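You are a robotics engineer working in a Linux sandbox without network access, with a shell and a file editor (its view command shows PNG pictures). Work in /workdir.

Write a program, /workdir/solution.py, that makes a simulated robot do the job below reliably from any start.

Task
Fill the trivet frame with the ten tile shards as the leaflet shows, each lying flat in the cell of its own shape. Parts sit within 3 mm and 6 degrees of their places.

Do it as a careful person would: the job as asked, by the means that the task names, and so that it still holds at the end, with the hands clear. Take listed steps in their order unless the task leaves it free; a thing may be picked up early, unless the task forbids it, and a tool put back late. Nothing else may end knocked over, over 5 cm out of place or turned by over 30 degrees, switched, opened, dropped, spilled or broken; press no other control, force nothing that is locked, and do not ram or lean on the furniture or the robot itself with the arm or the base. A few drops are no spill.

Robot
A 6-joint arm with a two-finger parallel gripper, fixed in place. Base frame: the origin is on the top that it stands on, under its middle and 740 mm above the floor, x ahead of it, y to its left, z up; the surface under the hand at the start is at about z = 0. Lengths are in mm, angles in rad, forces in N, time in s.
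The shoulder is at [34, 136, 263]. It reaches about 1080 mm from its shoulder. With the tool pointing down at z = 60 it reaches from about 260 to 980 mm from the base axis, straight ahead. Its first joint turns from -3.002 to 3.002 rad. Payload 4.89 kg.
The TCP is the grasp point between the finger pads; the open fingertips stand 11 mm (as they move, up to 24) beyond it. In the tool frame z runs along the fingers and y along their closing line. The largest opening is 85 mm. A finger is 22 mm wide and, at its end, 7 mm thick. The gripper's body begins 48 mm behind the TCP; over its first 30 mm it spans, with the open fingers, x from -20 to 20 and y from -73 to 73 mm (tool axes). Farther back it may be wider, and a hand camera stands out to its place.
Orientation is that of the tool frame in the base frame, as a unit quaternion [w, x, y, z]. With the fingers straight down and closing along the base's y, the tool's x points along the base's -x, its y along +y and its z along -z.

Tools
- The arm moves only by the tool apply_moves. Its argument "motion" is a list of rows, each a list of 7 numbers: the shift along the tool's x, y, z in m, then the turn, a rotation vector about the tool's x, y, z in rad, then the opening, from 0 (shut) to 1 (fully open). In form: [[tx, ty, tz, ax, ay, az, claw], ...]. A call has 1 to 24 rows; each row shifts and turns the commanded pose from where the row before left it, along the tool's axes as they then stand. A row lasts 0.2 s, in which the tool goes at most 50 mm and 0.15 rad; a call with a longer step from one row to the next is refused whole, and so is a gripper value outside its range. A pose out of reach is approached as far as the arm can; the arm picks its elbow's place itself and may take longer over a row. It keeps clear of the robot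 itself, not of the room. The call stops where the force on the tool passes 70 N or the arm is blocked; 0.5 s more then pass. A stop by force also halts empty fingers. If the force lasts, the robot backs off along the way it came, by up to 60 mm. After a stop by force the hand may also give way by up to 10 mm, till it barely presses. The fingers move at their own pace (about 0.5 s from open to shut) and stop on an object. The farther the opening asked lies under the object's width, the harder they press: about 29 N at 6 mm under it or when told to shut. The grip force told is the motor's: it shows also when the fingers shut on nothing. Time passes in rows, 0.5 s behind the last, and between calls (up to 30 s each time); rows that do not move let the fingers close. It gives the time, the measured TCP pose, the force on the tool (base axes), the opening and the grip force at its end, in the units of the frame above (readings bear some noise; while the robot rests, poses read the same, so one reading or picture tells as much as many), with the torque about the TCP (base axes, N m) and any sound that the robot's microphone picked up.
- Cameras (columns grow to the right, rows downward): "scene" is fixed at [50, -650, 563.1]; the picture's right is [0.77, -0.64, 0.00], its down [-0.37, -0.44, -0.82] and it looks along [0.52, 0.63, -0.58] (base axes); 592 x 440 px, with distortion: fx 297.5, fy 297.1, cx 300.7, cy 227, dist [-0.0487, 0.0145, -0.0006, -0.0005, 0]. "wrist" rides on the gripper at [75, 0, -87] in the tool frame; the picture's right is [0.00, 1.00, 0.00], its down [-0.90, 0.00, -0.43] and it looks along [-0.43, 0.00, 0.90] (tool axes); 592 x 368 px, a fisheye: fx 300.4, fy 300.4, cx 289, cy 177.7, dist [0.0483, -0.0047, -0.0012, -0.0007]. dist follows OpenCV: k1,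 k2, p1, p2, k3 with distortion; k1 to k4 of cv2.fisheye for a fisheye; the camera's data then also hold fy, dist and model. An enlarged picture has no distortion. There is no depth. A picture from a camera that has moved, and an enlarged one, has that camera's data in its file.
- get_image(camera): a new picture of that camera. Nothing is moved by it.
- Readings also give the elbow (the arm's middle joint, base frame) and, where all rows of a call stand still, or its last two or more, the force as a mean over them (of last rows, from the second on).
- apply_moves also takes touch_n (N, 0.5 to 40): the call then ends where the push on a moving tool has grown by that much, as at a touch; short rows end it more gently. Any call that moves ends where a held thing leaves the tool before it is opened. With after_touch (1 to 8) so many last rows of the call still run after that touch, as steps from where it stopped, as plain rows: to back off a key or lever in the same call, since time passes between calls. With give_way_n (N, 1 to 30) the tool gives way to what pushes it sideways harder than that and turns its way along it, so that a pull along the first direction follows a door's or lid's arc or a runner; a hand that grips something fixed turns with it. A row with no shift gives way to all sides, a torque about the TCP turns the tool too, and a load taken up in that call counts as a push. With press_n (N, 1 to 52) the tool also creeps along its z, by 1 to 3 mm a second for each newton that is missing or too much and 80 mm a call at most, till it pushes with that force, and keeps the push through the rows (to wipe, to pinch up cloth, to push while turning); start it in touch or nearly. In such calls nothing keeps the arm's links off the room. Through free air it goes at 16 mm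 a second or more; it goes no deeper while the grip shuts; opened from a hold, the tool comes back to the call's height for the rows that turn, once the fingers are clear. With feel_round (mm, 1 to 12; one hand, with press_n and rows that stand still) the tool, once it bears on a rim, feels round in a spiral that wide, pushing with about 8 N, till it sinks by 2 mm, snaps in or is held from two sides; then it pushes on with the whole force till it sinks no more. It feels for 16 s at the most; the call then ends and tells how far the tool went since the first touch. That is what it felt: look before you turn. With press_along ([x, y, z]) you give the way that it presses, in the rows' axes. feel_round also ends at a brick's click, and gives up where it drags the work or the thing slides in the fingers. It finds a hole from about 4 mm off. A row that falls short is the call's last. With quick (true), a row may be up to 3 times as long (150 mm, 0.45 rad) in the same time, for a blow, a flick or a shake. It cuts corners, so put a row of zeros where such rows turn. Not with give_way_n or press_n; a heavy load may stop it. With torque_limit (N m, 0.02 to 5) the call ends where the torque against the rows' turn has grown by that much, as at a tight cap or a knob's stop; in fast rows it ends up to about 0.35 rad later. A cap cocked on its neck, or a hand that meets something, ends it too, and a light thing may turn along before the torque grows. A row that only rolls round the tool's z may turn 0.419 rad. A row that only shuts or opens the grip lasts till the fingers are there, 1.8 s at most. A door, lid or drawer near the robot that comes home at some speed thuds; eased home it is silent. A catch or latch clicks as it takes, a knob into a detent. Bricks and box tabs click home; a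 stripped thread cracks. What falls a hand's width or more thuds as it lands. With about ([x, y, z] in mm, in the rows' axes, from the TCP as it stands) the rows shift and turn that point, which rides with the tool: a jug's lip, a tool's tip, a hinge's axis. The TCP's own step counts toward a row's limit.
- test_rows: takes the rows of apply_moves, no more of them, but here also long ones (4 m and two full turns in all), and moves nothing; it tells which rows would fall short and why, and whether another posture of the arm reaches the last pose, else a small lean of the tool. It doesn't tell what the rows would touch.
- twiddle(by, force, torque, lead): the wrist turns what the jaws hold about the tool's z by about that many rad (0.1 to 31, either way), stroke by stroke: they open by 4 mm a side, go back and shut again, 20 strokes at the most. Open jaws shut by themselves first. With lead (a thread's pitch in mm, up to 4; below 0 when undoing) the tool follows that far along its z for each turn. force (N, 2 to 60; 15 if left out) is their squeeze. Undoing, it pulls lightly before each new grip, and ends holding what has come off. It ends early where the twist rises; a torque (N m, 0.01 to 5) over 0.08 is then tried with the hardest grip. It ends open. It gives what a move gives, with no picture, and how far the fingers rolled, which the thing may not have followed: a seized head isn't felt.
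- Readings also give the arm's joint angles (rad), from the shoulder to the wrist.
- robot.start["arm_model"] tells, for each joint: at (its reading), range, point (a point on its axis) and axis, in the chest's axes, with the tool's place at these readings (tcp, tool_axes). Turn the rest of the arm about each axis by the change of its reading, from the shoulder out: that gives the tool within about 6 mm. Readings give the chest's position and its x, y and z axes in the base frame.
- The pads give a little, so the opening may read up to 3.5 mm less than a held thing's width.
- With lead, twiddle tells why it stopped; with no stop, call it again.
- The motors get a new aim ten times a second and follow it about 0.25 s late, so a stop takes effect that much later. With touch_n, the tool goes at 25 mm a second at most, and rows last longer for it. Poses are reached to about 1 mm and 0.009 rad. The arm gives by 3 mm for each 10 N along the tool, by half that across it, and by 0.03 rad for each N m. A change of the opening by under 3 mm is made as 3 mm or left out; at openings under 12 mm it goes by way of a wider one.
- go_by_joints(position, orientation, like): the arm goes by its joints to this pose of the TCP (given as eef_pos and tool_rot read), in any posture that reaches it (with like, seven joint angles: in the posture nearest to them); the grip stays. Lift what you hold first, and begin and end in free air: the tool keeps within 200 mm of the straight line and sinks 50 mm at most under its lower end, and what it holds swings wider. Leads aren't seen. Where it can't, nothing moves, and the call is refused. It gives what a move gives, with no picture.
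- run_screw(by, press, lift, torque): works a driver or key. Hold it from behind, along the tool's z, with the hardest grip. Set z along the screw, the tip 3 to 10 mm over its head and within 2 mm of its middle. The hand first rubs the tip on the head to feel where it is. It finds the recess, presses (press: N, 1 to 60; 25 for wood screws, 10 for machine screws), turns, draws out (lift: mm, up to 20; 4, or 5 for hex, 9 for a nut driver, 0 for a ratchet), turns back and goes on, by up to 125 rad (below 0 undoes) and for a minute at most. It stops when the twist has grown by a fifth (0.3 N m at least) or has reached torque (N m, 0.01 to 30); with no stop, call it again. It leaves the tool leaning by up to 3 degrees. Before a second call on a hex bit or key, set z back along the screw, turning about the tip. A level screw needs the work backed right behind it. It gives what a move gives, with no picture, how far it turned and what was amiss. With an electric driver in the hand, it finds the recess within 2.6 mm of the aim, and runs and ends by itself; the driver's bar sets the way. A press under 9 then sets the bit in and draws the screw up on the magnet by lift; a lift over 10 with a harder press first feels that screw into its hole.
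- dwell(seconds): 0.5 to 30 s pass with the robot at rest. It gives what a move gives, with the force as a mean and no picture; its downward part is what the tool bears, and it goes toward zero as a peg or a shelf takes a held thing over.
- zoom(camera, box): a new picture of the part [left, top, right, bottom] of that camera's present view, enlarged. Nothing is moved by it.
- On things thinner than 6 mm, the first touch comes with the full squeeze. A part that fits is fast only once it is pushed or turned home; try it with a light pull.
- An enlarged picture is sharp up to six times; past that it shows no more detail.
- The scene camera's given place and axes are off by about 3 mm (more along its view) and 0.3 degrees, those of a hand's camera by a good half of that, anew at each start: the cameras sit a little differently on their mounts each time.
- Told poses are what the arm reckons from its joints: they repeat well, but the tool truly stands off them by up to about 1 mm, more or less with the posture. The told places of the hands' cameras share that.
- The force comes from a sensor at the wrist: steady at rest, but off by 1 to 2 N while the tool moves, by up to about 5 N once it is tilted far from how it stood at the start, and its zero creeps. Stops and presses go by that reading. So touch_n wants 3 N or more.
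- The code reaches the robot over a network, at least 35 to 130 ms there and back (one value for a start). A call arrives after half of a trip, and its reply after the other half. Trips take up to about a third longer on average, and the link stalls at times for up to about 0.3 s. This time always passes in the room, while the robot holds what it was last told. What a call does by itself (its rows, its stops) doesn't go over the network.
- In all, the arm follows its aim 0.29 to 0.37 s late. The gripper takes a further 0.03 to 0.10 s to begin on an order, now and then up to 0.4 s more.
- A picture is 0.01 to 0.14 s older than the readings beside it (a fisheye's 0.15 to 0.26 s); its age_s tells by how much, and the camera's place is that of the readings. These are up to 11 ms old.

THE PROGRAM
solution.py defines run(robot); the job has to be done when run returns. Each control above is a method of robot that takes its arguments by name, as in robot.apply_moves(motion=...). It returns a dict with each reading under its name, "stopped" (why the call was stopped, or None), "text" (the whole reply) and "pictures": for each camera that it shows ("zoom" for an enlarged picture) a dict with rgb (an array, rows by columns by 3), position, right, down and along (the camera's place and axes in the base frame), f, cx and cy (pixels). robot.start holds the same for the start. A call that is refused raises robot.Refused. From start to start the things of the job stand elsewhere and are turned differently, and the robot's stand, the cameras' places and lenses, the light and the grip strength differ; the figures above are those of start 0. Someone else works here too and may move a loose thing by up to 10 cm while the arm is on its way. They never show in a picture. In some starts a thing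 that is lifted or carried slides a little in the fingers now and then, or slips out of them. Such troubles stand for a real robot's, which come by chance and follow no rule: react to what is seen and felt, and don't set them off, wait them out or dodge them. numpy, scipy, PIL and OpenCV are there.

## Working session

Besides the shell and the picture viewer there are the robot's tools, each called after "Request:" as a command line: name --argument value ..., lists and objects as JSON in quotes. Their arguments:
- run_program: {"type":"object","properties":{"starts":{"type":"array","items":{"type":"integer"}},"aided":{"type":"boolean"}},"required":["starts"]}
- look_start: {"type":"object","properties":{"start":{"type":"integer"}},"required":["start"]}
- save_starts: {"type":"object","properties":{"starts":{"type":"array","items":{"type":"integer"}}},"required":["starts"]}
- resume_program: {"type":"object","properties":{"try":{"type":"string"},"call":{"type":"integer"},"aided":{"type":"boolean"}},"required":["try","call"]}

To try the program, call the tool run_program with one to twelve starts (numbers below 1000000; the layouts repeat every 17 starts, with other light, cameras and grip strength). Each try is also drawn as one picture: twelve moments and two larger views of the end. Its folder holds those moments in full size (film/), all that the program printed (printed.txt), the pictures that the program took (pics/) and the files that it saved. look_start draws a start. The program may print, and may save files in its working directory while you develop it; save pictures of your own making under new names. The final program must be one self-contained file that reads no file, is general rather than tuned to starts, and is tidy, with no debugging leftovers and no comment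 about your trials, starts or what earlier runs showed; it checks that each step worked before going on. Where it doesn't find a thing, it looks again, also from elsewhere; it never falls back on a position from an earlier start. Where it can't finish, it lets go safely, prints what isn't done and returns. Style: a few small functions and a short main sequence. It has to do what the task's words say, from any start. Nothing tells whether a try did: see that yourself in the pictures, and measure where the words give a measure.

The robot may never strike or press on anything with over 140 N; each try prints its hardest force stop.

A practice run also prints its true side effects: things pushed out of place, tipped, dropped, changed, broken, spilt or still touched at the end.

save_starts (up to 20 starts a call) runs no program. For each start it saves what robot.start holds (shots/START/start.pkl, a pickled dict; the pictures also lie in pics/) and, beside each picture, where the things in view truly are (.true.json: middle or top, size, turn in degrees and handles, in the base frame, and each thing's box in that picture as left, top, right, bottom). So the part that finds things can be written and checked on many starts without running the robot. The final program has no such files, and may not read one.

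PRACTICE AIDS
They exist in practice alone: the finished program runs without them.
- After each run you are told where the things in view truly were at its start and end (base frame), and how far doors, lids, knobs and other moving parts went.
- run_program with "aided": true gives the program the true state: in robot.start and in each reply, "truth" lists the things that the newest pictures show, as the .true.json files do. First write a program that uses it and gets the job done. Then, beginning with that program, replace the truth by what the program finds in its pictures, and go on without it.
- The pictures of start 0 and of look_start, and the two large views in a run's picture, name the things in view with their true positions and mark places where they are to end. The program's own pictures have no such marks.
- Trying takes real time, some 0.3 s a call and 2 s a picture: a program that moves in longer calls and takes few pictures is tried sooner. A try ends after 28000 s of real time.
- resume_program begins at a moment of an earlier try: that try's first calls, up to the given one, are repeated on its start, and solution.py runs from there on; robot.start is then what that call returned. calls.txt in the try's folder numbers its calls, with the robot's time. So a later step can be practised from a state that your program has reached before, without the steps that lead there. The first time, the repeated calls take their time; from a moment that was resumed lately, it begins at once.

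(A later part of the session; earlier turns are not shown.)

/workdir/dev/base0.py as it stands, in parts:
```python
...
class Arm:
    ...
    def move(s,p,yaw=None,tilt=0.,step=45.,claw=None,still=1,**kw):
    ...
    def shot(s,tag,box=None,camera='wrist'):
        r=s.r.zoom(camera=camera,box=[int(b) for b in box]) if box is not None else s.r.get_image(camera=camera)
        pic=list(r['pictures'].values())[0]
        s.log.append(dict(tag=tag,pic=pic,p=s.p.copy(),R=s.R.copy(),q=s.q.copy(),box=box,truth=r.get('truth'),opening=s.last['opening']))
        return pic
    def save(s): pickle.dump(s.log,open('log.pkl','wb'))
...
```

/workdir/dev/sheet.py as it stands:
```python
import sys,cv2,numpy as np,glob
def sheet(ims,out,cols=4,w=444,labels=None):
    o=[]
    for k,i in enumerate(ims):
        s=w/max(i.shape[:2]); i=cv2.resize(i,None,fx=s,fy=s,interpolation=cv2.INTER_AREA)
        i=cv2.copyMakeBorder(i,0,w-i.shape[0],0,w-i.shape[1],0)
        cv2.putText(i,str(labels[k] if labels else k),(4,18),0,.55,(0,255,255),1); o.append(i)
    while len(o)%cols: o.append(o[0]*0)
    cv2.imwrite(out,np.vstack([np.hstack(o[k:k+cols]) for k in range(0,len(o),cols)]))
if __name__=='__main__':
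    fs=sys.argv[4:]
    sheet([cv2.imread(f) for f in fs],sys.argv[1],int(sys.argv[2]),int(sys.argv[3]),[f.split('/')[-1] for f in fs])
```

View /workdir/view/a.png

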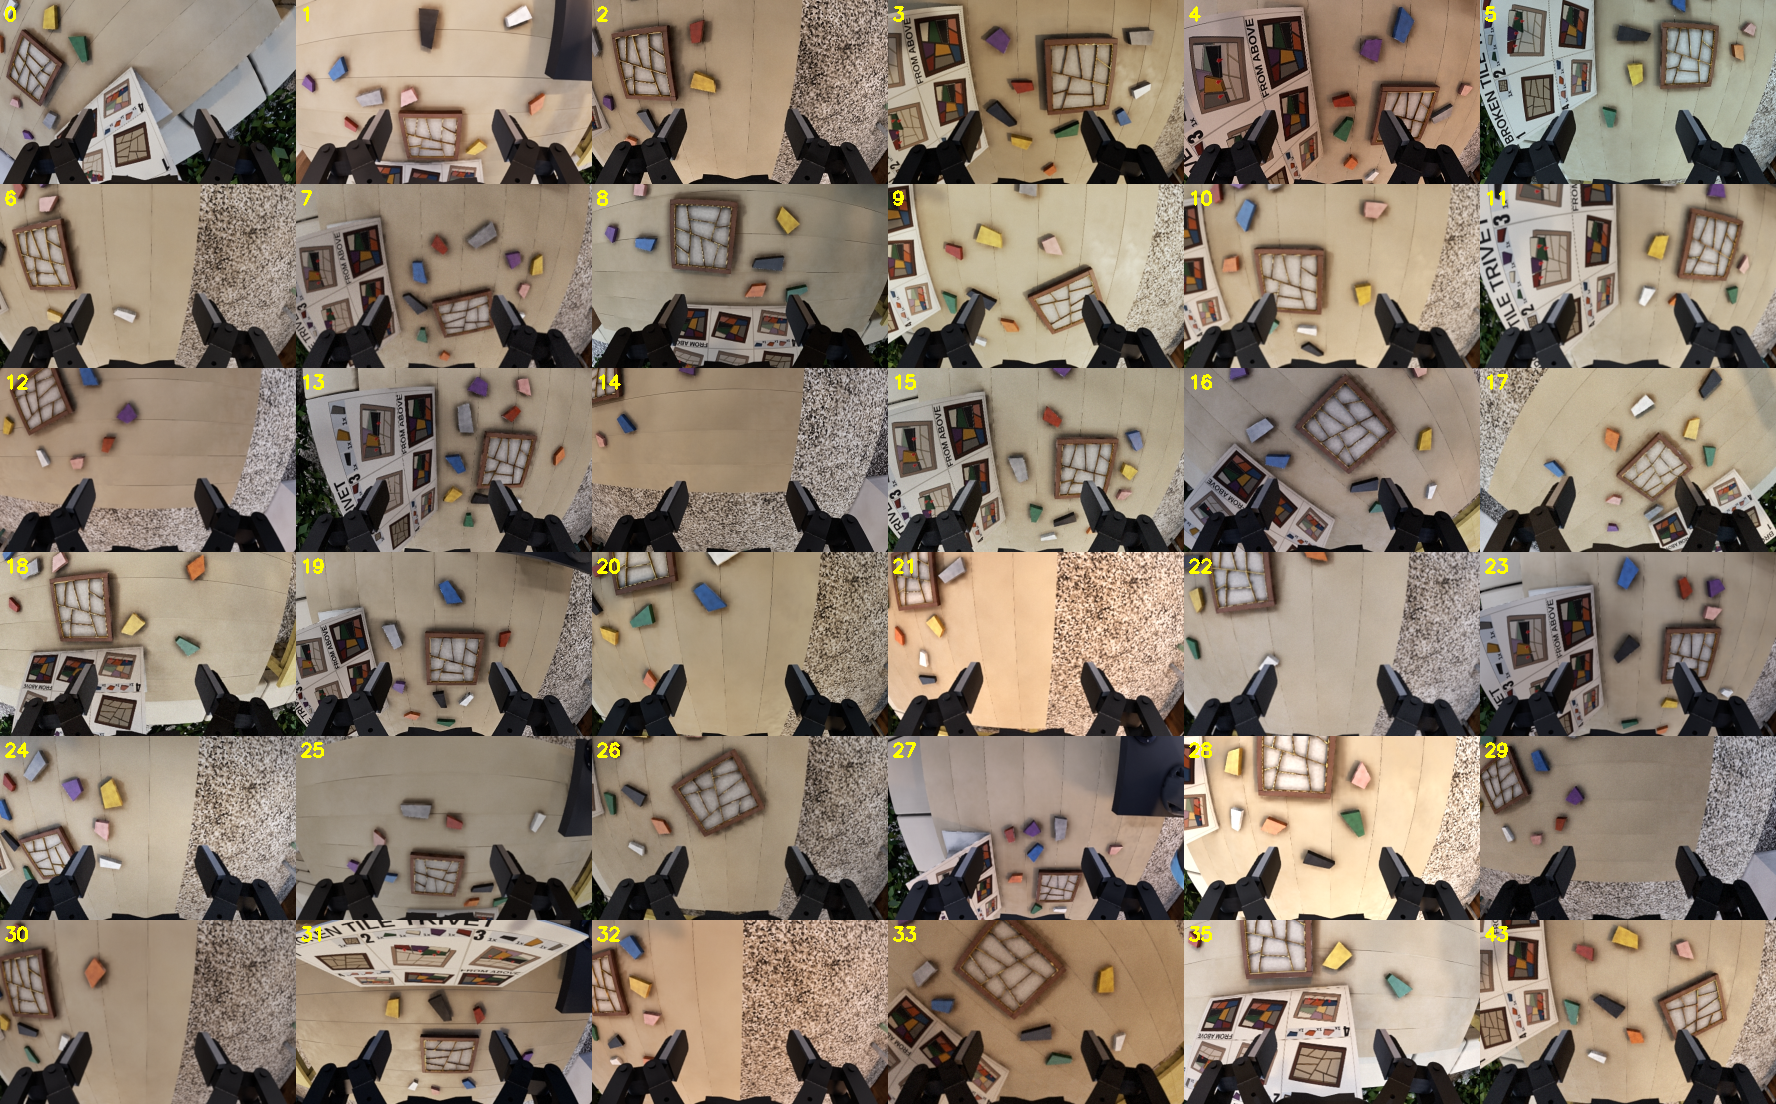

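```bash
cd /workdir; python3 -c "
import json,numpy as np,pickle
for s in range(17):
    t=json.load(open(f'shots/{s}/pics/000_scene.true.json'))['things']
    r=[(round(np.hypot(x['centre'][0]-60,x['centre'][1])),x['name'].split()[0],x['centre'][:2]) for x in t if 'leaf' not in x['name']]
    print(s,r[0][0],sorted(r)[:2],sorted(r)[-2:])
import os
for s in sorted(map(int,os.listdir('shots'))):
    d=pickle.load(open(f'shots/{s}/start.pkl','rb')); m=d['arm_model']
    print(s,m['point'][0],d['chest position'],d['joint angles'],end=' | ') if s%6==0 else 0
"
cat dev/base0.py > solution.py; cat >> solution.py <<'EOF'
def run(robot):
    a=Arm(robot); T={t['name'].split()[0]:t for t in robot.start['truth']}
    F=np.array(T['trivet']['centre'])
    a.shot('scene',[0,0,592,440],'scene')
    a.move([*a.p[:2],420])
    h=np.arctan2(F[1],F[0]-60); u=np.array([np.cos(h),np.sin(h)]); r=np.hypot(F[0]-60,F[1])
    r=min(r+40,650)
    a.move([*(u*r+[60,0]),480],h,0.44)
    a.shot('survey',[60,30,520,325])
    a.move([*(u*r+[60,0]),480],h+1.57,0.44)
    a.shot('survey',[60,30,520,325])
    a.move([*(u*r+[60,0]),480],h-1.57,0.44)
    a.shot('survey',[60,30,520,325])
    a.save()
EOF
```

```text
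0 575 [(282, 'black', [341.0, 23.0]), (401, 'white', [422.0, -172.0])] [(864, 'red', [784.0, -472.0]), (894, 'purple', [911.0, -274.0])]
1 574 [(263, 'orange', [267.0, -163.0]), (274, 'white', [39.0, -273.0])] [(791, 'red', [344.0, -738.0]), (871, 'purple', [194.0, -861.0])]
2 500 [(285, 'pink', [112.0, -280.0]), (356, 'red', [389.0, -137.0])] [(806, 'green', [803.0, -312.0]), (832, 'orange', [754.0, -459.0])]
3 440 [(267, 'grey', [305.0, -105.0]), (391, 'white', [446.0, -61.0])] [(704, 'yellow', [630.0, -414.0]), (784, 'orange', [781.0, -309.0])]
4 519 [(359, 'blue', [292.0, -274.0]), (389, 'pink', [449.0, -4.0])] [(795, 'white', [810.0, -265.0]), (902, 'black', [917.0, -281.0])]
5 441 [(233, 'grey', [242.0, -146.0]), (282, 'pink', [342.0, 11.0])] [(673, 'white', [714.0, -158.0]), (747, 'green', [665.0, -438.0])]
6 557 [(356, 'grey', [157.0, -343.0]), (366, 'purple', [309.0, -268.0])] [(933, 'orange', [932.0, -333.0]), (941, 'green', [863.0, -490.0])]
7 636 [(378, 'grey', [383.0, -197.0]), (395, 'purple', [444.0, -92.0])] [(797, 'green', [759.0, -383.0]), (891, 'orange', [901.0, -293.0])]
8 655 [(272, 'white', [149.0, -257.0]), (444, 'yellow', [312.0, -365.0])] [(818, 'blue', [364.0, -759.0]), (933, 'purple', [320.0, -896.0])]
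9 580 [(349, 'grey', [291.0, -261.0]), (422, 'blue', [209.0, -395.0])] [(765, 'green', [629.0, -512.0]), (873, 'white', [804.0, -456.0])]
10 561 [(294, 'pink', [328.0, -122.0]), (388, 'grey', [236.0, -346.0])] [(749, 'green', [679.0, -421.0]), (799, 'black', [806.0, -287.0])]
11 401 [(260, 'red', [95.0, -258.0]), (307, 'purple', [194.0, -276.0])] [(627, 'black', [646.0, -222.0]), (636, 'white', [513.0, -447.0])]
12 661 [(340, 'grey', [244.0, -286.0]), (492, 'blue', [333.0, -409.0])] [(849, 'yellow', [452.0, -753.0]), (923, 'orange', [397.0, -859.0])]
13 576 [(371, 'pink', [346.0, -236.0]), (448, 'red', [421.0, -266.0])] [(772, 'yellow', [706.0, -423.0]), (860, 'green', [844.0, -353.0])]
14 610 [(397, 'purple', [396.0, -212.0]), (430, 'grey', [311.0, -349.0])] [(880, 'green', [369.0, -824.0]), (972, 'orange', [448.0, -891.0])]
15 581 [(435, 'purple', [304.0, -360.0]), (437, 'blue', [478.0, -128.0])] [(815, 'orange', [857.0, -171.0]), (906, 'white', [890.0, -362.0])]
16 407 [(172, 'red', [230.0, -27.0]), (278, 'orange', [267.0, 185.0])] [(705, 'green', [737.0, 196.0]), (733, 'white', [683.0, 386.0])]
0 [60.0, 0.0, 0.0] [0.1, 0.0, 263.0] [0.188, 0.208, 0.0, 1.71, 1.918, 1.569, 0.188] | 6 [60.0, 0.0, 0.0] [-0.1, -0.1, 263.0] [-0.396, -0.108, 0.0, 2.157, 2.047, 1.569, -0.394] | 12 [60.0, 0.0, 0.0] [0.0, -0.3, 263.0] [-0.873, -0.051, 0.0, 1.92, 1.869, 1.571, -0.873] | 18 [60.0, 0.0, 0.0] [0.1, -0.0, 263.1] [-1.087, -0.161, 0.0, 2.047, 1.885, 1.571, -1.087] | 24 [60.0, 0.0, 0.0] [0.0, -0.1, 262.9] [-0.148, -0.159, 0.0, 2.208, 2.049, 1.571, -0.147] | 30 [60.0, 0.0, 0.0] [0.0, -0.0, 263.1] [-0.112, 0.093, 0.0, 1.951, 2.04, 1.571, -0.112] | 
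```

Request:
run_program --starts '[1,2,6,9,10,12,14,16,28,25,30,21]' --aided true

```text
start 1: the program ran to its end; ended at 13 s after 8 calls; force stops 0; side effects: none; picture: runs/006_start1/film.png
truly, at the start (base frame, mm): trivet frame middle [380.0, -477.0, 11.0], turned -180.0 degrees; red tile shard middle [344.0, -738.0, 9.0], turned -122.0 degrees; purple tile shard middle [194.0, -861.0, 9.0], turned -124.0 degrees; white tile shard middle [39.0, -273.0, 9.0], turned 127.0 degrees; green tile shard middle [496.0, -170.0, 9.0], turned -127.0 degrees; grey tile shard middle [247.0, -639.0, 9.0], turned 16.0 degrees; yellow tile shard middle [432.0, -329.0, 9.0], turned 61.0 degrees; black tile shard middle [73.0, -478.0, 9.0], turned 173.0 degrees; blue tile shard middle [158.0, -725.0, 9.0], turned 115.0 degrees; orange tile shard middle [267.0, -163.0, 9.0], turned 131.0 degrees; pink tile shard middle [239.0, -537.0, 9.0], turned 115.0 degrees
truly, at the end (base frame, mm): trivet frame middle [380.0, -477.0, 11.0], turned -180.0 degrees; red tile shard middle [344.0, -738.0, 9.0], turned -122.0 degrees; purple tile shard middle [194.0, -861.0, 9.0], turned -124.0 degrees; white tile shard middle [39.0, -273.0, 9.0], turned 127.0 degrees; green tile shard middle [496.0, -170.0, 9.0], turned -127.0 degrees; grey tile shard middle [247.0, -639.0, 9.0], turned 16.0 degrees; yellow tile shard middle [432.0, -329.0, 9.0], turned 61.0 degrees; black tile shard middle [73.0, -478.0, 9.0], turned 173.0 degrees; blue tile shard middle [158.0, -725.0, 9.0], turned 115.0 degrees; orange tile shard middle [267.0, -163.0, 9.0], turned 131.0 degrees; pink tile shard middle [239.0, -537.0, 9.0], turned 115.0 degrees; leaflet middle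 [611.0, -505.0, 133.0], turned -86.0 degrees
move [ 129.7 -447.7  420. ] 0.0 -> [ 130.  -447.5  419.8] 0.0 [0.7, -0.6, -0.3] 85.2 0.1 1.8
move [ 402.3 -510.2  480. ] -0.98 -> [ 403. -510.  480.] -0.996 [0.2, -0.6, -0.5] 85.2 0.0 4.3
move [ 402.3 -510.2  480. ] 0.59 -> [ 401.8 -510.2  480. ] 0.59 [0.0, -0.2, 0.7] 85.2 0.1 7.8
move [ 402.3 -510.2  480. ] -2.55 -> [ 401.3 -510.5  479.7] -2.511 [0.7, -0.8, -0.7] 85.2 0.1 13.4

start 2: the program ran to its end; ended at 13 s after 8 calls; force stops 0; side effects: none; picture: runs/006_start2/film.png
truly, at the start (base frame, mm): trivet frame middle [464.0, -294.0, 11.0], turned 179.0 degrees; red tile shard middle [389.0, -137.0, 9.0], turned -177.0 degrees; purple tile shard middle [581.0, -488.0, 9.0], turned -19.0 degrees; white tile shard middle [644.0, -235.0, 9.0], turned -25.0 degrees; green tile shard middle [803.0, -312.0, 9.0], turned -106.0 degrees; grey tile shard middle [377.0, -472.0, 9.0], turned 110.0 degrees; yellow tile shard middle [511.0, -133.0, 9.0], turned 173.0 degrees; black tile shard middle [650.0, -333.0, 9.0], turned -167.0 degrees; blue tile shard middle [257.0, -307.0, 9.0], turned 24.0 degrees; orange tile shard middle [754.0, -459.0, 9.0], turned -108.0 degrees; pink tile shard middle [112.0, -280.0, 9.0], turned 32.0 degrees
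truly, at the end (base frame, mm): trivet frame middle [464.0, -294.0, 11.0], turned 179.0 degrees; red tile shard middle [389.0, -137.0, 9.0], turned -177.0 degrees; purple tile shard middle [581.0, -488.0, 9.0], turned -19.0 degrees; white tile shard middle [644.0, -235.0, 9.0], turned -25.0 degrees; green tile shard middle [803.0, -312.0, 9.0], turned -106.0 degrees; grey tile shard middle [377.0, -472.0, 9.0], turned 110.0 degrees; yellow tile shard middle [511.0, -133.0, 9.0], turned 173.0 degrees; black tile shard middle [650.0, -333.0, 9.0], turned -167.0 degrees; blue tile shard middle [257.0, -307.0, 9.0], turned 24.0 degrees; orange tile shard middle [754.0, -459.0, 9.0], turned -108.0 degrees; pink tile shard middle [112.0, -280.0, 9.0], turned 32.0 degrees
move [443.2 -51.5 420. ] 0.0 -> [443.2 -51.1 420.2] 0.0 [-0.5, 0.3, -0.5] 85.3 0.1 1.8
move [ 496.3 -317.5  480. ] -0.629 -> [ 495.6 -318.2  478.7] -0.646 [-0.4, -0.8, 0.9] 85.3 0.2 4.0
move [ 496.3 -317.5  480. ] 0.941 -> [ 497.1 -317.2  479.6] 0.944 [-0.8, 0.8, -0.2] 85.3 0.0 7.4
move [ 496.3 -317.5  480. ] -2.199 -> [ 497.2 -317.1  479.7] -2.152 [0.5, -1.0, 0.3] 85.3 0.1 12.9

start 6: the program ran to its end; ended at 13 s after 8 calls; force stops 0; side effects: none; picture: runs/006_start6/film.png
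truly, at the start (base frame, mm): trivet frame middle [525.0, -307.0, 11.0], turned -178.0 degrees; red tile shard middle [323.0, -359.0, 9.0], turned 34.0 degrees; purple tile shard middle [309.0, -268.0, 9.0], turned -56.0 degrees; white tile shard middle [711.0, -90.0, 9.0], turned 69.0 degrees; green tile shard middle [863.0, -490.0, 9.0], turned 117.0 degrees; grey tile shard middle [157.0, -343.0, 9.0], turned 22.0 degrees; yellow tile shard middle [734.0, -336.0, 9.0], turned 176.0 degrees; black tile shard middle [502.0, -511.0, 9.0], turned 138.0 degrees; blue tile shard middle [292.0, -505.0, 9.0], turned 150.0 degrees; orange tile shard middle [932.0, -333.0, 9.0], turned 119.0 degrees; pink tile shard middle [386.0, -260.0, 9.0], turned -94.0 degrees
truly, at the end (base frame, mm): trivet frame middle [525.0, -307.0, 11.0], turned -178.0 degrees; red tile shard middle [323.0, -359.0, 9.0], turned 34.0 degrees; purple tile shard middle [309.0, -268.0, 9.0], turned -56.0 degrees; white tile shard middle [711.0, -90.0, 9.0], turned 69.0 degrees; green tile shard middle [863.0, -490.0, 9.0], turned 117.0 degrees; grey tile shard middle [157.0, -343.0, 9.0], turned 22.0 degrees; yellow tile shard middle [734.0, -336.0, 9.0], turned 176.0 degrees; black tile shard middle [502.0, -511.0, 9.0], turned 138.0 degrees; blue tile shard middle [292.0, -505.0, 9.0], turned 150.0 degrees; orange tile shard middle [932.0, -333.0, 9.0], turned 119.0 degrees; pink tile shard middle [386.0, -260.0, 9.0], turned -94.0 degrees
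move [482.1 -30.7 420. ] -0.002 -> [482.3 -30.7 420.4] 0.0 [-0.2, -0.6, -0.2] 85.3 0.2 1.8
move [ 558.4 -329.   480. ] -0.584 -> [ 558.2 -328.9  480.4] -0.6 [-0.2, 0.8, 0.7] 85.3 0.1 4.2
move [ 558.4 -329.   480. ] 0.986 -> [ 558.2 -328.7  480.8] 0.991 [-0.9, -0.5, -0.9] 85.3 0.0 7.7
move [ 558.4 -329.   480. ] -2.154 -> [ 557.8 -329.1  480. ] -2.116 [0.9, -0.2, 0.5] 85.3 0.2 13.3

start 9: the program ran to its end; ended at 13 s after 8 calls; force stops 0; side effects: none; picture: runs/006_start9/film.png
truly, at the start (base frame, mm): trivet frame middle [623.0, -140.0, 11.0], turned 118.0 degrees; red tile shard middle [459.0, -458.0, 9.0], turned 73.0 degrees; purple tile shard middle [78.0, -427.0, 9.0], turned 19.0 degrees; white tile shard middle [804.0, -456.0, 9.0], turned 67.0 degrees; green tile shard middle [629.0, -512.0, 9.0], turned -4.0 degrees; grey tile shard middle [291.0, -261.0, 9.0], turned -91.0 degrees; yellow tile shard middle [422.0, -354.0, 9.0], turned 169.0 degrees; black tile shard middle [603.0, -403.0, 9.0], turned 51.0 degrees; blue tile shard middle [209.0, -395.0, 9.0], turned -37.0 degrees; orange tile shard middle [711.0, -325.0, 9.0], turned -159.0 degrees; pink tile shard middle [454.0, -203.0, 9.0], turned -154.0 degrees
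truly, at the end (base frame, mm): trivet frame middle [623.0, -140.0, 11.0], turned 118.0 degrees; red tile shard middle [459.0, -458.0, 9.0], turned 73.0 degrees; purple tile shard middle [78.0, -427.0, 9.0], turned 19.0 degrees; white tile shard middle [804.0, -456.0, 9.0], turned 67.0 degrees; green tile shard middle [629.0, -512.0, 9.0], turned -4.0 degrees; grey tile shard middle [291.0, -261.0, 9.0], turned -91.0 degrees; yellow tile shard middle [422.0, -354.0, 9.0], turned 169.0 degrees; black tile shard middle [603.0, -403.0, 9.0], turned 51.0 degrees; blue tile shard middle [209.0, -395.0, 9.0], turned -37.0 degrees; orange tile shard middle [711.0, -325.0, 9.0], turned -159.0 degrees; pink tile shard middle [454.0, -203.0, 9.0], turned -154.0 degrees
move [ 429.2 -249.7  420. ] 0.002 -> [ 429.2 -249.6  419.7] 0.002 [0.1, 0.0, -0.3] 85.3 0.1 1.8
move [ 661.8 -149.7  480. ] -0.244 -> [ 661.9 -149.6  480.3] -0.26 [0.0, -0.7, -1.1] 85.3 0.0 4.0
move [ 661.8 -149.7  480. ] 1.326 -> [ 661.9 -150.1  480.4] 1.323 [-2.6, 0.6, -2.0] 85.3 0.1 7.5
move [ 661.8 -149.7  480. ] -1.814 -> [ 662.2 -149.7  480.6] -1.771 [3.0, -0.4, 1.6] 85.3 0.1 13.1

start 10: the program ran to its end; ended at 14 s after 8 calls; force stops 0; side effects: none; picture: runs/006_start10/film.png
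truly, at the start (base frame, mm): trivet frame middle [513.0, -331.0, 11.0], turned 177.0 degrees; red tile shard middle [259.0, -507.0, 9.0], turned -163.0 degrees; purple tile shard middle [241.0, -434.0, 9.0], turned 139.0 degrees; white tile shard middle [693.0, -300.0, 9.0], turned 86.0 degrees; green tile shard middle [679.0, -421.0, 9.0], turned -27.0 degrees; grey tile shard middle [236.0, -346.0, 9.0], turned 95.0 degrees; yellow tile shard middle [548.0, -130.0, 9.0], turned 113.0 degrees; black tile shard middle [806.0, -287.0, 9.0], turned -139.0 degrees; blue tile shard middle [332.0, -426.0, 9.0], turned -39.0 degrees; orange tile shard middle [458.0, -505.0, 9.0], turned -84.0 degrees; pink tile shard middle [328.0, -122.0, 9.0], turned -91.0 degrees
truly, at the end (base frame, mm): trivet frame middle [513.0, -331.0, 11.0], turned 177.0 degrees; red tile shard middle [259.0, -507.0, 9.0], turned -163.0 degrees; purple tile shard middle [241.0, -434.0, 9.0], turned 139.0 degrees; white tile shard middle [693.0, -300.0, 9.0], turned 86.0 degrees; green tile shard middle [679.0, -421.0, 9.0], turned -27.0 degrees; grey tile shard middle [236.0, -346.0, 9.0], turned 95.0 degrees; yellow tile shard middle [548.0, -130.0, 9.0], turned 113.0 degrees; black tile shard middle [806.0, -287.0, 9.0], turned -139.0 degrees; blue tile shard middle [332.0, -426.0, 9.0], turned -39.0 degrees; orange tile shard middle [458.0, -505.0, 9.0], turned -84.0 degrees; pink tile shard middle [328.0, -122.0, 9.0], turned -91.0 degrees
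move [ 395.9 -232.5  420. ] 0.0 -> [ 396.1 -232.4  420. ] 0.002 [0.1, 0.4, -0.4] 85.3 0.0 2.0
move [ 545.3 -354.6  480. ] -0.631 -> [ 545.4 -354.4  479.8] -0.651 [0.8, 0.4, -0.2] 85.3 0.0 4.2
move [ 545.3 -354.6  480. ] 0.939 -> [ 545.3 -354.3  479.7] 0.946 [0.4, 0.2, 0.7] 85.3 0.2 7.7
move [ 545.3 -354.6  480. ] -2.201 -> [ 544.9 -355.   479.5] -2.16 [0.5, 0.5, -0.2] 85.3 0.1 13.4

start 12: the program ran to its end; ended at 13 s after 8 calls; force stops 0; side effects: none; picture: runs/006_start12/film.png
truly, at the start (base frame, mm): trivet frame middle [378.0, -580.0, 11.0], turned 108.0 degrees; red tile shard middle [532.0, -369.0, 9.0], turned 164.0 degrees; purple tile shard middle [447.0, -306.0, 9.0], turned 137.0 degrees; white tile shard middle [575.0, -621.0, 9.0], turned 19.0 degrees; green tile shard middle [217.0, -626.0, 9.0], turned 73.0 degrees; grey tile shard middle [244.0, -286.0, 9.0], turned 54.0 degrees; yellow tile shard middle [452.0, -753.0, 9.0], turned 65.0 degrees; black tile shard middle [197.0, -768.0, 9.0], turned -29.0 degrees; blue tile shard middle [333.0, -409.0, 9.0], turned 12.0 degrees; orange tile shard middle [397.0, -859.0, 9.0], turned -127.0 degrees; pink tile shard middle [595.0, -475.0, 9.0], turned -82.0 degrees
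truly, at the end (base frame, mm): trivet frame middle [378.0, -580.0, 11.0], turned 108.0 degrees; red tile shard middle [532.0, -369.0, 9.0], turned 164.0 degrees; purple tile shard middle [447.0, -306.0, 9.0], turned 137.0 degrees; white tile shard middle [575.0, -621.0, 9.0], turned 19.0 degrees; green tile shard middle [217.0, -626.0, 9.0], turned 73.0 degrees; grey tile shard middle [244.0, -286.0, 9.0], turned 54.0 degrees; yellow tile shard middle [452.0, -753.0, 9.0], turned 65.0 degrees; black tile shard middle [197.0, -768.0, 9.0], turned -29.0 degrees; blue tile shard middle [333.0, -409.0, 9.0], turned 12.0 degrees; orange tile shard middle [397.0, -859.0, 9.0], turned -127.0 degrees; pink tile shard middle [595.0, -475.0, 9.0], turned -82.0 degrees
move [ 454.  -261.2  420. ] 0.0 -> [ 454.3 -261.1  419.9] 0.0 [0.4, -0.4, 0.2] 85.3 0.0 1.4
move [ 372.5 -570.   480. ] -1.069 -> [ 372.3 -570.3  479.5] -1.088 [1.4, 0.4, 1.2] 85.3 0.0 4.2
move [ 372.5 -570.   480. ] 0.501 -> [ 372.3 -569.9  479.7] 0.51 [1.7, -0.2, 0.5] 85.3 0.0 7.6
move [ 372.5 -570.   480. ] -2.639 -> [ 372.8 -570.5  479.7] -2.604 [-1.0, 1.2, 0.1] 85.3 0.1 13.3

start 14: the program ran to its end; ended at 14 s after 8 calls; force stops 0; side effects: none; picture: runs/006_start14/film.png
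truly, at the start (base frame, mm): trivet frame middle [363.0, -530.0, 11.0], turned -91.0 degrees; red tile shard middle [203.0, -444.0, 9.0], turned 34.0 degrees; purple tile shard middle [396.0, -212.0, 9.0], turned -5.0 degrees; white tile shard middle [545.0, -678.0, 9.0], turned -21.0 degrees; green tile shard middle [369.0, -824.0, 9.0], turned -178.0 degrees; grey tile shard middle [311.0, -349.0, 9.0], turned 82.0 degrees; yellow tile shard middle [177.0, -703.0, 9.0], turned -92.0 degrees; black tile shard middle [184.0, -556.0, 9.0], turned -154.0 degrees; blue tile shard middle [540.0, -436.0, 9.0], turned 26.0 degrees; orange tile shard middle [448.0, -891.0, 9.0], turned -171.0 degrees; pink tile shard middle [584.0, -580.0, 9.0], turned 3.0 degrees
truly, at the end (base frame, mm): trivet frame middle [363.0, -530.0, 11.0], turned -91.0 degrees; red tile shard middle [203.0, -444.0, 9.0], turned 34.0 degrees; purple tile shard middle [396.0, -212.0, 9.0], turned -5.0 degrees; white tile shard middle [545.0, -678.0, 9.0], turned -21.0 degrees; green tile shard middle [369.0, -824.0, 9.0], turned -178.0 degrees; grey tile shard middle [311.0, -349.0, 9.0], turned 82.0 degrees; yellow tile shard middle [177.0, -703.0, 9.0], turned -92.0 degrees; black tile shard middle [184.0, -556.0, 9.0], turned -154.0 degrees; blue tile shard middle [540.0, -436.0, 9.0], turned 26.0 degrees; orange tile shard middle [448.0, -891.0, 9.0], turned -171.0 degrees; pink tile shard middle [584.0, -580.0, 9.0], turned 3.0 degrees
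move [540.2 -85.  420. ] 0.002 -> [539.9 -85.3 419.9] 0.002 [-0.2, 0.3, -0.4] 85.0 0.1 1.6
move [ 382.6 -564.3  480. ] -1.051 -> [ 382.1 -564.   481.5] -1.068 [-0.2, -0.1, 0.0] 85.0 0.1 4.9
move [ 382.6 -564.3  480. ] 0.519 -> [ 382.6 -563.4  479.9] 0.523 [0.4, 0.8, -0.7] 85.0 0.0 8.3
move [ 382.6 -564.3  480. ] -2.621 -> [ 382.7 -563.8  479.6] -2.581 [-0.5, -1.2, 0.1] 85.0 0.1 14.0

start 16: the program ran to its end; ended at 13 s after 8 calls; force stops 0; side effects: none; picture: runs/006_start16/film.png
truly, at the start (base frame, mm): trivet frame middle [462.0, 61.0, 11.0], turned -134.0 degrees; red tile shard middle [230.0, -27.0, 9.0], turned 38.0 degrees; purple tile shard middle [299.0, -210.0, 9.0], turned -85.0 degrees; white tile shard middle [683.0, 386.0, 9.0], turned -166.0 degrees; green tile shard middle [737.0, 196.0, 9.0], turned 84.0 degrees; grey tile shard middle [460.0, -167.0, 9.0], turned -150.0 degrees; yellow tile shard middle [491.0, 290.0, 9.0], turned -71.0 degrees; black tile shard middle [639.0, 122.0, 9.0], turned 97.0 degrees; blue tile shard middle [551.0, -126.0, 9.0], turned 77.0 degrees; orange tile shard middle [267.0, 185.0, 9.0], turned 135.0 degrees; pink tile shard middle [296.0, 248.0, 9.0], turned -57.0 degrees; leaflet middle [717.0, -179.0, 133.0], turned -135.0 degrees
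truly, at the end (base frame, mm): trivet frame middle [462.0, 61.0, 11.0], turned -134.0 degrees; red tile shard middle [230.0, -27.0, 9.0], turned 38.0 degrees; purple tile shard middle [299.0, -210.0, 9.0], turned -85.0 degrees; white tile shard middle [683.0, 386.0, 9.0], turned -166.0 degrees; green tile shard middle [737.0, 196.0, 9.0], turned 84.0 degrees; grey tile shard middle [460.0, -167.0, 9.0], turned -150.0 degrees; yellow tile shard middle [491.0, 290.0, 9.0], turned -71.0 degrees; black tile shard middle [639.0, 122.0, 9.0], turned 97.0 degrees; blue tile shard middle [551.0, -126.0, 9.0], turned 77.0 degrees; orange tile shard middle [267.0, 185.0, 9.0], turned 135.0 degrees; pink tile shard middle [296.0, 248.0, 9.0], turned -57.0 degrees
move [444.4  14.9 420. ] 0.002 -> [444.4  14.9 420.4] 0.001 [0.3, 0.5, 0.1] 85.3 0.0 1.8
move [501.5  67.  480. ] 0.151 -> [500.9  66.3 479.1] 0.131 [-0.2, 0.7, 0.1] 85.3 0.1 3.5
move [501.5  67.  480. ] 1.721 -> [501.7  67.3 481. ] 1.728 [0.0, 0.2, 0.3] 85.3 0.0 7.0
move [501.5  67.  480. ] -1.419 -> [501.7  67.6 481.1] -1.375 [-1.2, 0.3, -0.6] 85.3 0.1 12.6

start 28: the program ran to its end; ended at 14 s after 8 calls; force stops 0; side effects: none; picture: runs/006_start28/film.png
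truly, at the start (base frame, mm): trivet frame middle [356.0, -270.0, 11.0], turned 176.0 degrees; red tile shard middle [95.0, -258.0, 9.0], turned 49.0 degrees; purple tile shard middle [194.0, -276.0, 9.0], turned -88.0 degrees; white tile shard middle [513.0, -447.0, 9.0], turned 166.0 degrees; green tile shard middle [522.0, -128.0, 9.0], turned 28.0 degrees; grey tile shard middle [188.0, -427.0, 9.0], turned 7.0 degrees; yellow tile shard middle [359.0, -429.0, 9.0], turned -94.0 degrees; black tile shard middle [646.0, -222.0, 9.0], turned -114.0 degrees; blue tile shard middle [63.0, -420.0, 9.0], turned 128.0 degrees; orange tile shard middle [532.0, -338.0, 9.0], turned 70.0 degrees; pink tile shard middle [404.0, -118.0, 9.0], turned -25.0 degrees
truly, at the end (base frame, mm): trivet frame middle [356.0, -270.0, 11.0], turned 176.0 degrees; red tile shard middle [95.0, -258.0, 9.0], turned 49.0 degrees; purple tile shard middle [194.0, -276.0, 9.0], turned -88.0 degrees; white tile shard middle [513.0, -447.0, 9.0], turned 166.0 degrees; green tile shard middle [522.0, -128.0, 9.0], turned 28.0 degrees; grey tile shard middle [188.0, -427.0, 9.0], turned 7.0 degrees; yellow tile shard middle [359.0, -429.0, 9.0], turned -94.0 degrees; black tile shard middle [646.0, -222.0, 9.0], turned -114.0 degrees; blue tile shard middle [63.0, -420.0, 9.0], turned 128.0 degrees; orange tile shard middle [532.0, -338.0, 9.0], turned 70.0 degrees; pink tile shard middle [404.0, -118.0, 9.0], turned -25.0 degrees
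move [ 441.3 -194.5  420. ] 0.0 -> [ 441.  -194.1  420.1] 0.0 [-0.1, 0.1, -0.3] 85.2 0.1 1.9
move [ 385.6 -297.   480. ] -0.739 -> [ 385.7 -297.5  480.1] -0.758 [1.4, -0.1, 0.5] 85.2 0.0 4.2
move [ 385.6 -297.   480. ] 0.831 -> [ 385.9 -297.2  480.1] 0.831 [0.2, 0.5, -0.1] 85.2 0.0 7.8
move [ 385.6 -297.   480. ] -2.309 -> [ 385.9 -297.6  480.4] -2.266 [0.3, -0.2, 0.1] 85.2 0.1 13.6

start 25: the program ran to its end; ended at 13 s after 8 calls; force stops 0; side effects: none; picture: runs/006_start25/film.png
truly, at the start (base frame, mm): trivet frame middle [355.0, -585.0, 11.0], turned -6.0 degrees; red tile shard middle [147.0, -529.0, 9.0], turned -102.0 degrees; purple tile shard middle [320.0, -896.0, 9.0], turned -33.0 degrees; white tile shard middle [149.0, -257.0, 9.0], turned 167.0 degrees; green tile shard middle [528.0, -303.0, 9.0], turned 114.0 degrees; grey tile shard middle [113.0, -632.0, 9.0], turned -2.0 degrees; yellow tile shard middle [312.0, -365.0, 9.0], turned -33.0 degrees; black tile shard middle [428.0, -406.0, 9.0], turned 88.0 degrees; blue tile shard middle [364.0, -759.0, 9.0], turned 73.0 degrees; orange tile shard middle [520.0, -436.0, 9.0], turned -84.0 degrees; pink tile shard middle [201.0, -755.0, 9.0], turned -12.0 degrees
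truly, at the end (base frame, mm): trivet frame middle [355.0, -585.0, 11.0], turned -6.0 degrees; red tile shard middle [147.0, -529.0, 9.0], turned -102.0 degrees; purple tile shard middle [320.0, -896.0, 9.0], turned -33.0 degrees; white tile shard middle [149.0, -257.0, 9.0], turned 167.0 degrees; green tile shard middle [528.0, -303.0, 9.0], turned 114.0 degrees; grey tile shard middle [113.0, -632.0, 9.0], turned -2.0 degrees; yellow tile shard middle [312.0, -365.0, 9.0], turned -33.0 degrees; black tile shard middle [428.0, -406.0, 9.0], turned 88.0 degrees; blue tile shard middle [364.0, -759.0, 9.0], turned 73.0 degrees; orange tile shard middle [520.0, -436.0, 9.0], turned -84.0 degrees; pink tile shard middle [201.0, -755.0, 9.0], turned -12.0 degrees
move [  45.5 -567.9  420. ] -0.002 -> [  45.4 -568.1  420. ] -0.001 [0.0, -0.1, -0.2] 85.1 0.1 1.6
move [ 352.7 -580.4  480. ] -1.104 -> [ 352.9 -580.3  480.1] -1.119 [-1.0, -0.1, -0.1] 85.1 0.1 4.3
move [ 352.7 -580.4  480. ] 0.466 -> [ 352.5 -579.9  479.6] 0.466 [-1.2, 0.0, -1.4] 85.1 0.0 7.8
move [ 352.7 -580.4  480. ] -2.674 -> [ 353.2 -580.1  479.6] -2.635 [0.9, -0.8, 1.7] 85.1 0.0 13.4

start 30: the program ran to its end; ended at 14 s after 8 calls; force stops 0; side effects: none; picture: runs/006_start30/film.png
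truly, at the start (base frame, mm): trivet frame middle [576.0, -257.0, 11.0], turned 179.0 degrees; red tile shard middle [421.0, -267.0, 9.0], turned -37.0 degrees; purple tile shard middle [353.0, -367.0, 9.0], turned -107.0 degrees; white tile shard middle [765.0, -173.0, 9.0], turned -17.0 degrees; green tile shard middle [844.0, -353.0, 9.0], turned -174.0 degrees; grey tile shard middle [445.0, -403.0, 9.0], turned -77.0 degrees; yellow tile shard middle [706.0, -423.0, 9.0], turned 66.0 degrees; black tile shard middle [732.0, -310.0, 9.0], turned -105.0 degrees; blue tile shard middle [580.0, -420.0, 9.0], turned -156.0 degrees; orange tile shard middle [556.0, -38.0, 9.0], turned -39.0 degrees; pink tile shard middle [346.0, -236.0, 9.0], turned -162.0 degrees
truly, at the end (base frame, mm): trivet frame middle [576.0, -257.0, 11.0], turned 179.0 degrees; red tile shard middle [421.0, -267.0, 9.0], turned -37.0 degrees; purple tile shard middle [353.0, -367.0, 9.0], turned -107.0 degrees; white tile shard middle [765.0, -173.0, 9.0], turned -17.0 degrees; green tile shard middle [844.0, -353.0, 9.0], turned -174.0 degrees; grey tile shard middle [445.0, -403.0, 9.0], turned -77.0 degrees; yellow tile shard middle [706.0, -423.0, 9.0], turned 66.0 degrees; black tile shard middle [732.0, -310.0, 9.0], turned -105.0 degrees; blue tile shard middle [580.0, -420.0, 9.0], turned -156.0 degrees; orange tile shard middle [556.0, -38.0, 9.0], turned -39.0 degrees; pink tile shard middle [346.0, -236.0, 9.0], turned -162.0 degrees
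move [559.5  78.9 420. ] 0.0 -> [559.5  79.3 419.9] 0.0 [0.1, 0.0, -1.0] 85.2 0.2 1.8
move [ 611.8 -274.8  480. ] -0.462 -> [ 611.6 -275.4  479.7] -0.478 [-1.1, -0.9, 1.1] 85.2 0.0 4.6
move [ 611.8 -274.8  480. ] 1.108 -> [ 611.8 -275.   479.7] 1.116 [1.1, -0.8, -0.7] 85.2 0.1 8.1
move [ 611.8 -274.8  480. ] -2.032 -> [ 611.6 -275.1  479.5] -1.997 [-1.0, 0.7, -0.2] 85.2 0.0 13.8

start 21: the program ran to its end; ended at 14 s after 8 calls; force stops 0; side effects: none; picture: runs/006_start21/film.png
truly, at the start (base frame, mm): trivet frame middle [530.0, -220.0, 11.0], turned 180.0 degrees; red tile shard middle [481.0, -395.0, 9.0], turned 108.0 degrees; purple tile shard middle [350.0, -343.0, 9.0], turned -6.0 degrees; white tile shard middle [810.0, -265.0, 9.0], turned -15.0 degrees; green tile shard middle [569.0, -389.0, 9.0], turned 160.0 degrees; grey tile shard middle [536.0, -75.0, 9.0], turned 29.0 degrees; yellow tile shard middle [687.0, -161.0, 9.0], turned 133.0 degrees; black tile shard middle [917.0, -281.0, 9.0], turned -85.0 degrees; blue tile shard middle [292.0, -274.0, 9.0], turned 159.0 degrees; orange tile shard middle [720.0, -354.0, 9.0], turned 159.0 degrees; pink tile shard middle [449.0, -4.0, 9.0], turned -98.0 degrees
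truly, at the end (base frame, mm): trivet frame middle [530.0, -220.0, 11.0], turned 180.0 degrees; red tile shard middle [481.0, -395.0, 9.0], turned 108.0 degrees; purple tile shard middle [350.0, -343.0, 9.0], turned -6.0 degrees; white tile shard middle [810.0, -265.0, 9.0], turned -15.0 degrees; green tile shard middle [569.0, -389.0, 9.0], turned 160.0 degrees; grey tile shard middle [536.0, -75.0, 9.0], turned 29.0 degrees; yellow tile shard middle [687.0, -161.0, 9.0], turned 133.0 degrees; black tile shard middle [917.0, -281.0, 9.0], turned -85.0 degrees; blue tile shard middle [292.0, -274.0, 9.0], turned 159.0 degrees; orange tile shard middle [720.0, -354.0, 9.0], turned 159.0 degrees; pink tile shard middle [449.0, -4.0, 9.0], turned -98.0 degrees
move [629.7 135.9 420. ] -0.002 -> [629.8 136.1 420.4] -0.002 [-0.4, -0.5, -0.6] 85.2 0.1 1.8
move [ 566.2 -237.   480. ] -0.438 -> [ 566.4 -237.8  479.1] -0.455 [-0.5, 1.1, -1.9] 85.2 0.1 4.6
move [ 566.2 -237.   480. ] 1.132 -> [ 566.4 -236.   480.3] 1.142 [-0.4, 1.0, -0.4] 85.2 0.0 8.2
move [ 566.2 -237.   480. ] -2.008 -> [ 566.8 -235.9  480.1] -1.965 [0.0, -0.8, -0.3] 85.2 0.1 14.0
```

```bash
cd /workdir; python3 dev/sheet.py view/a.png 4 440 runs/006_start{14,16,28}/pics/00[1-9]_zoom.png
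```

```text
(no output)
```

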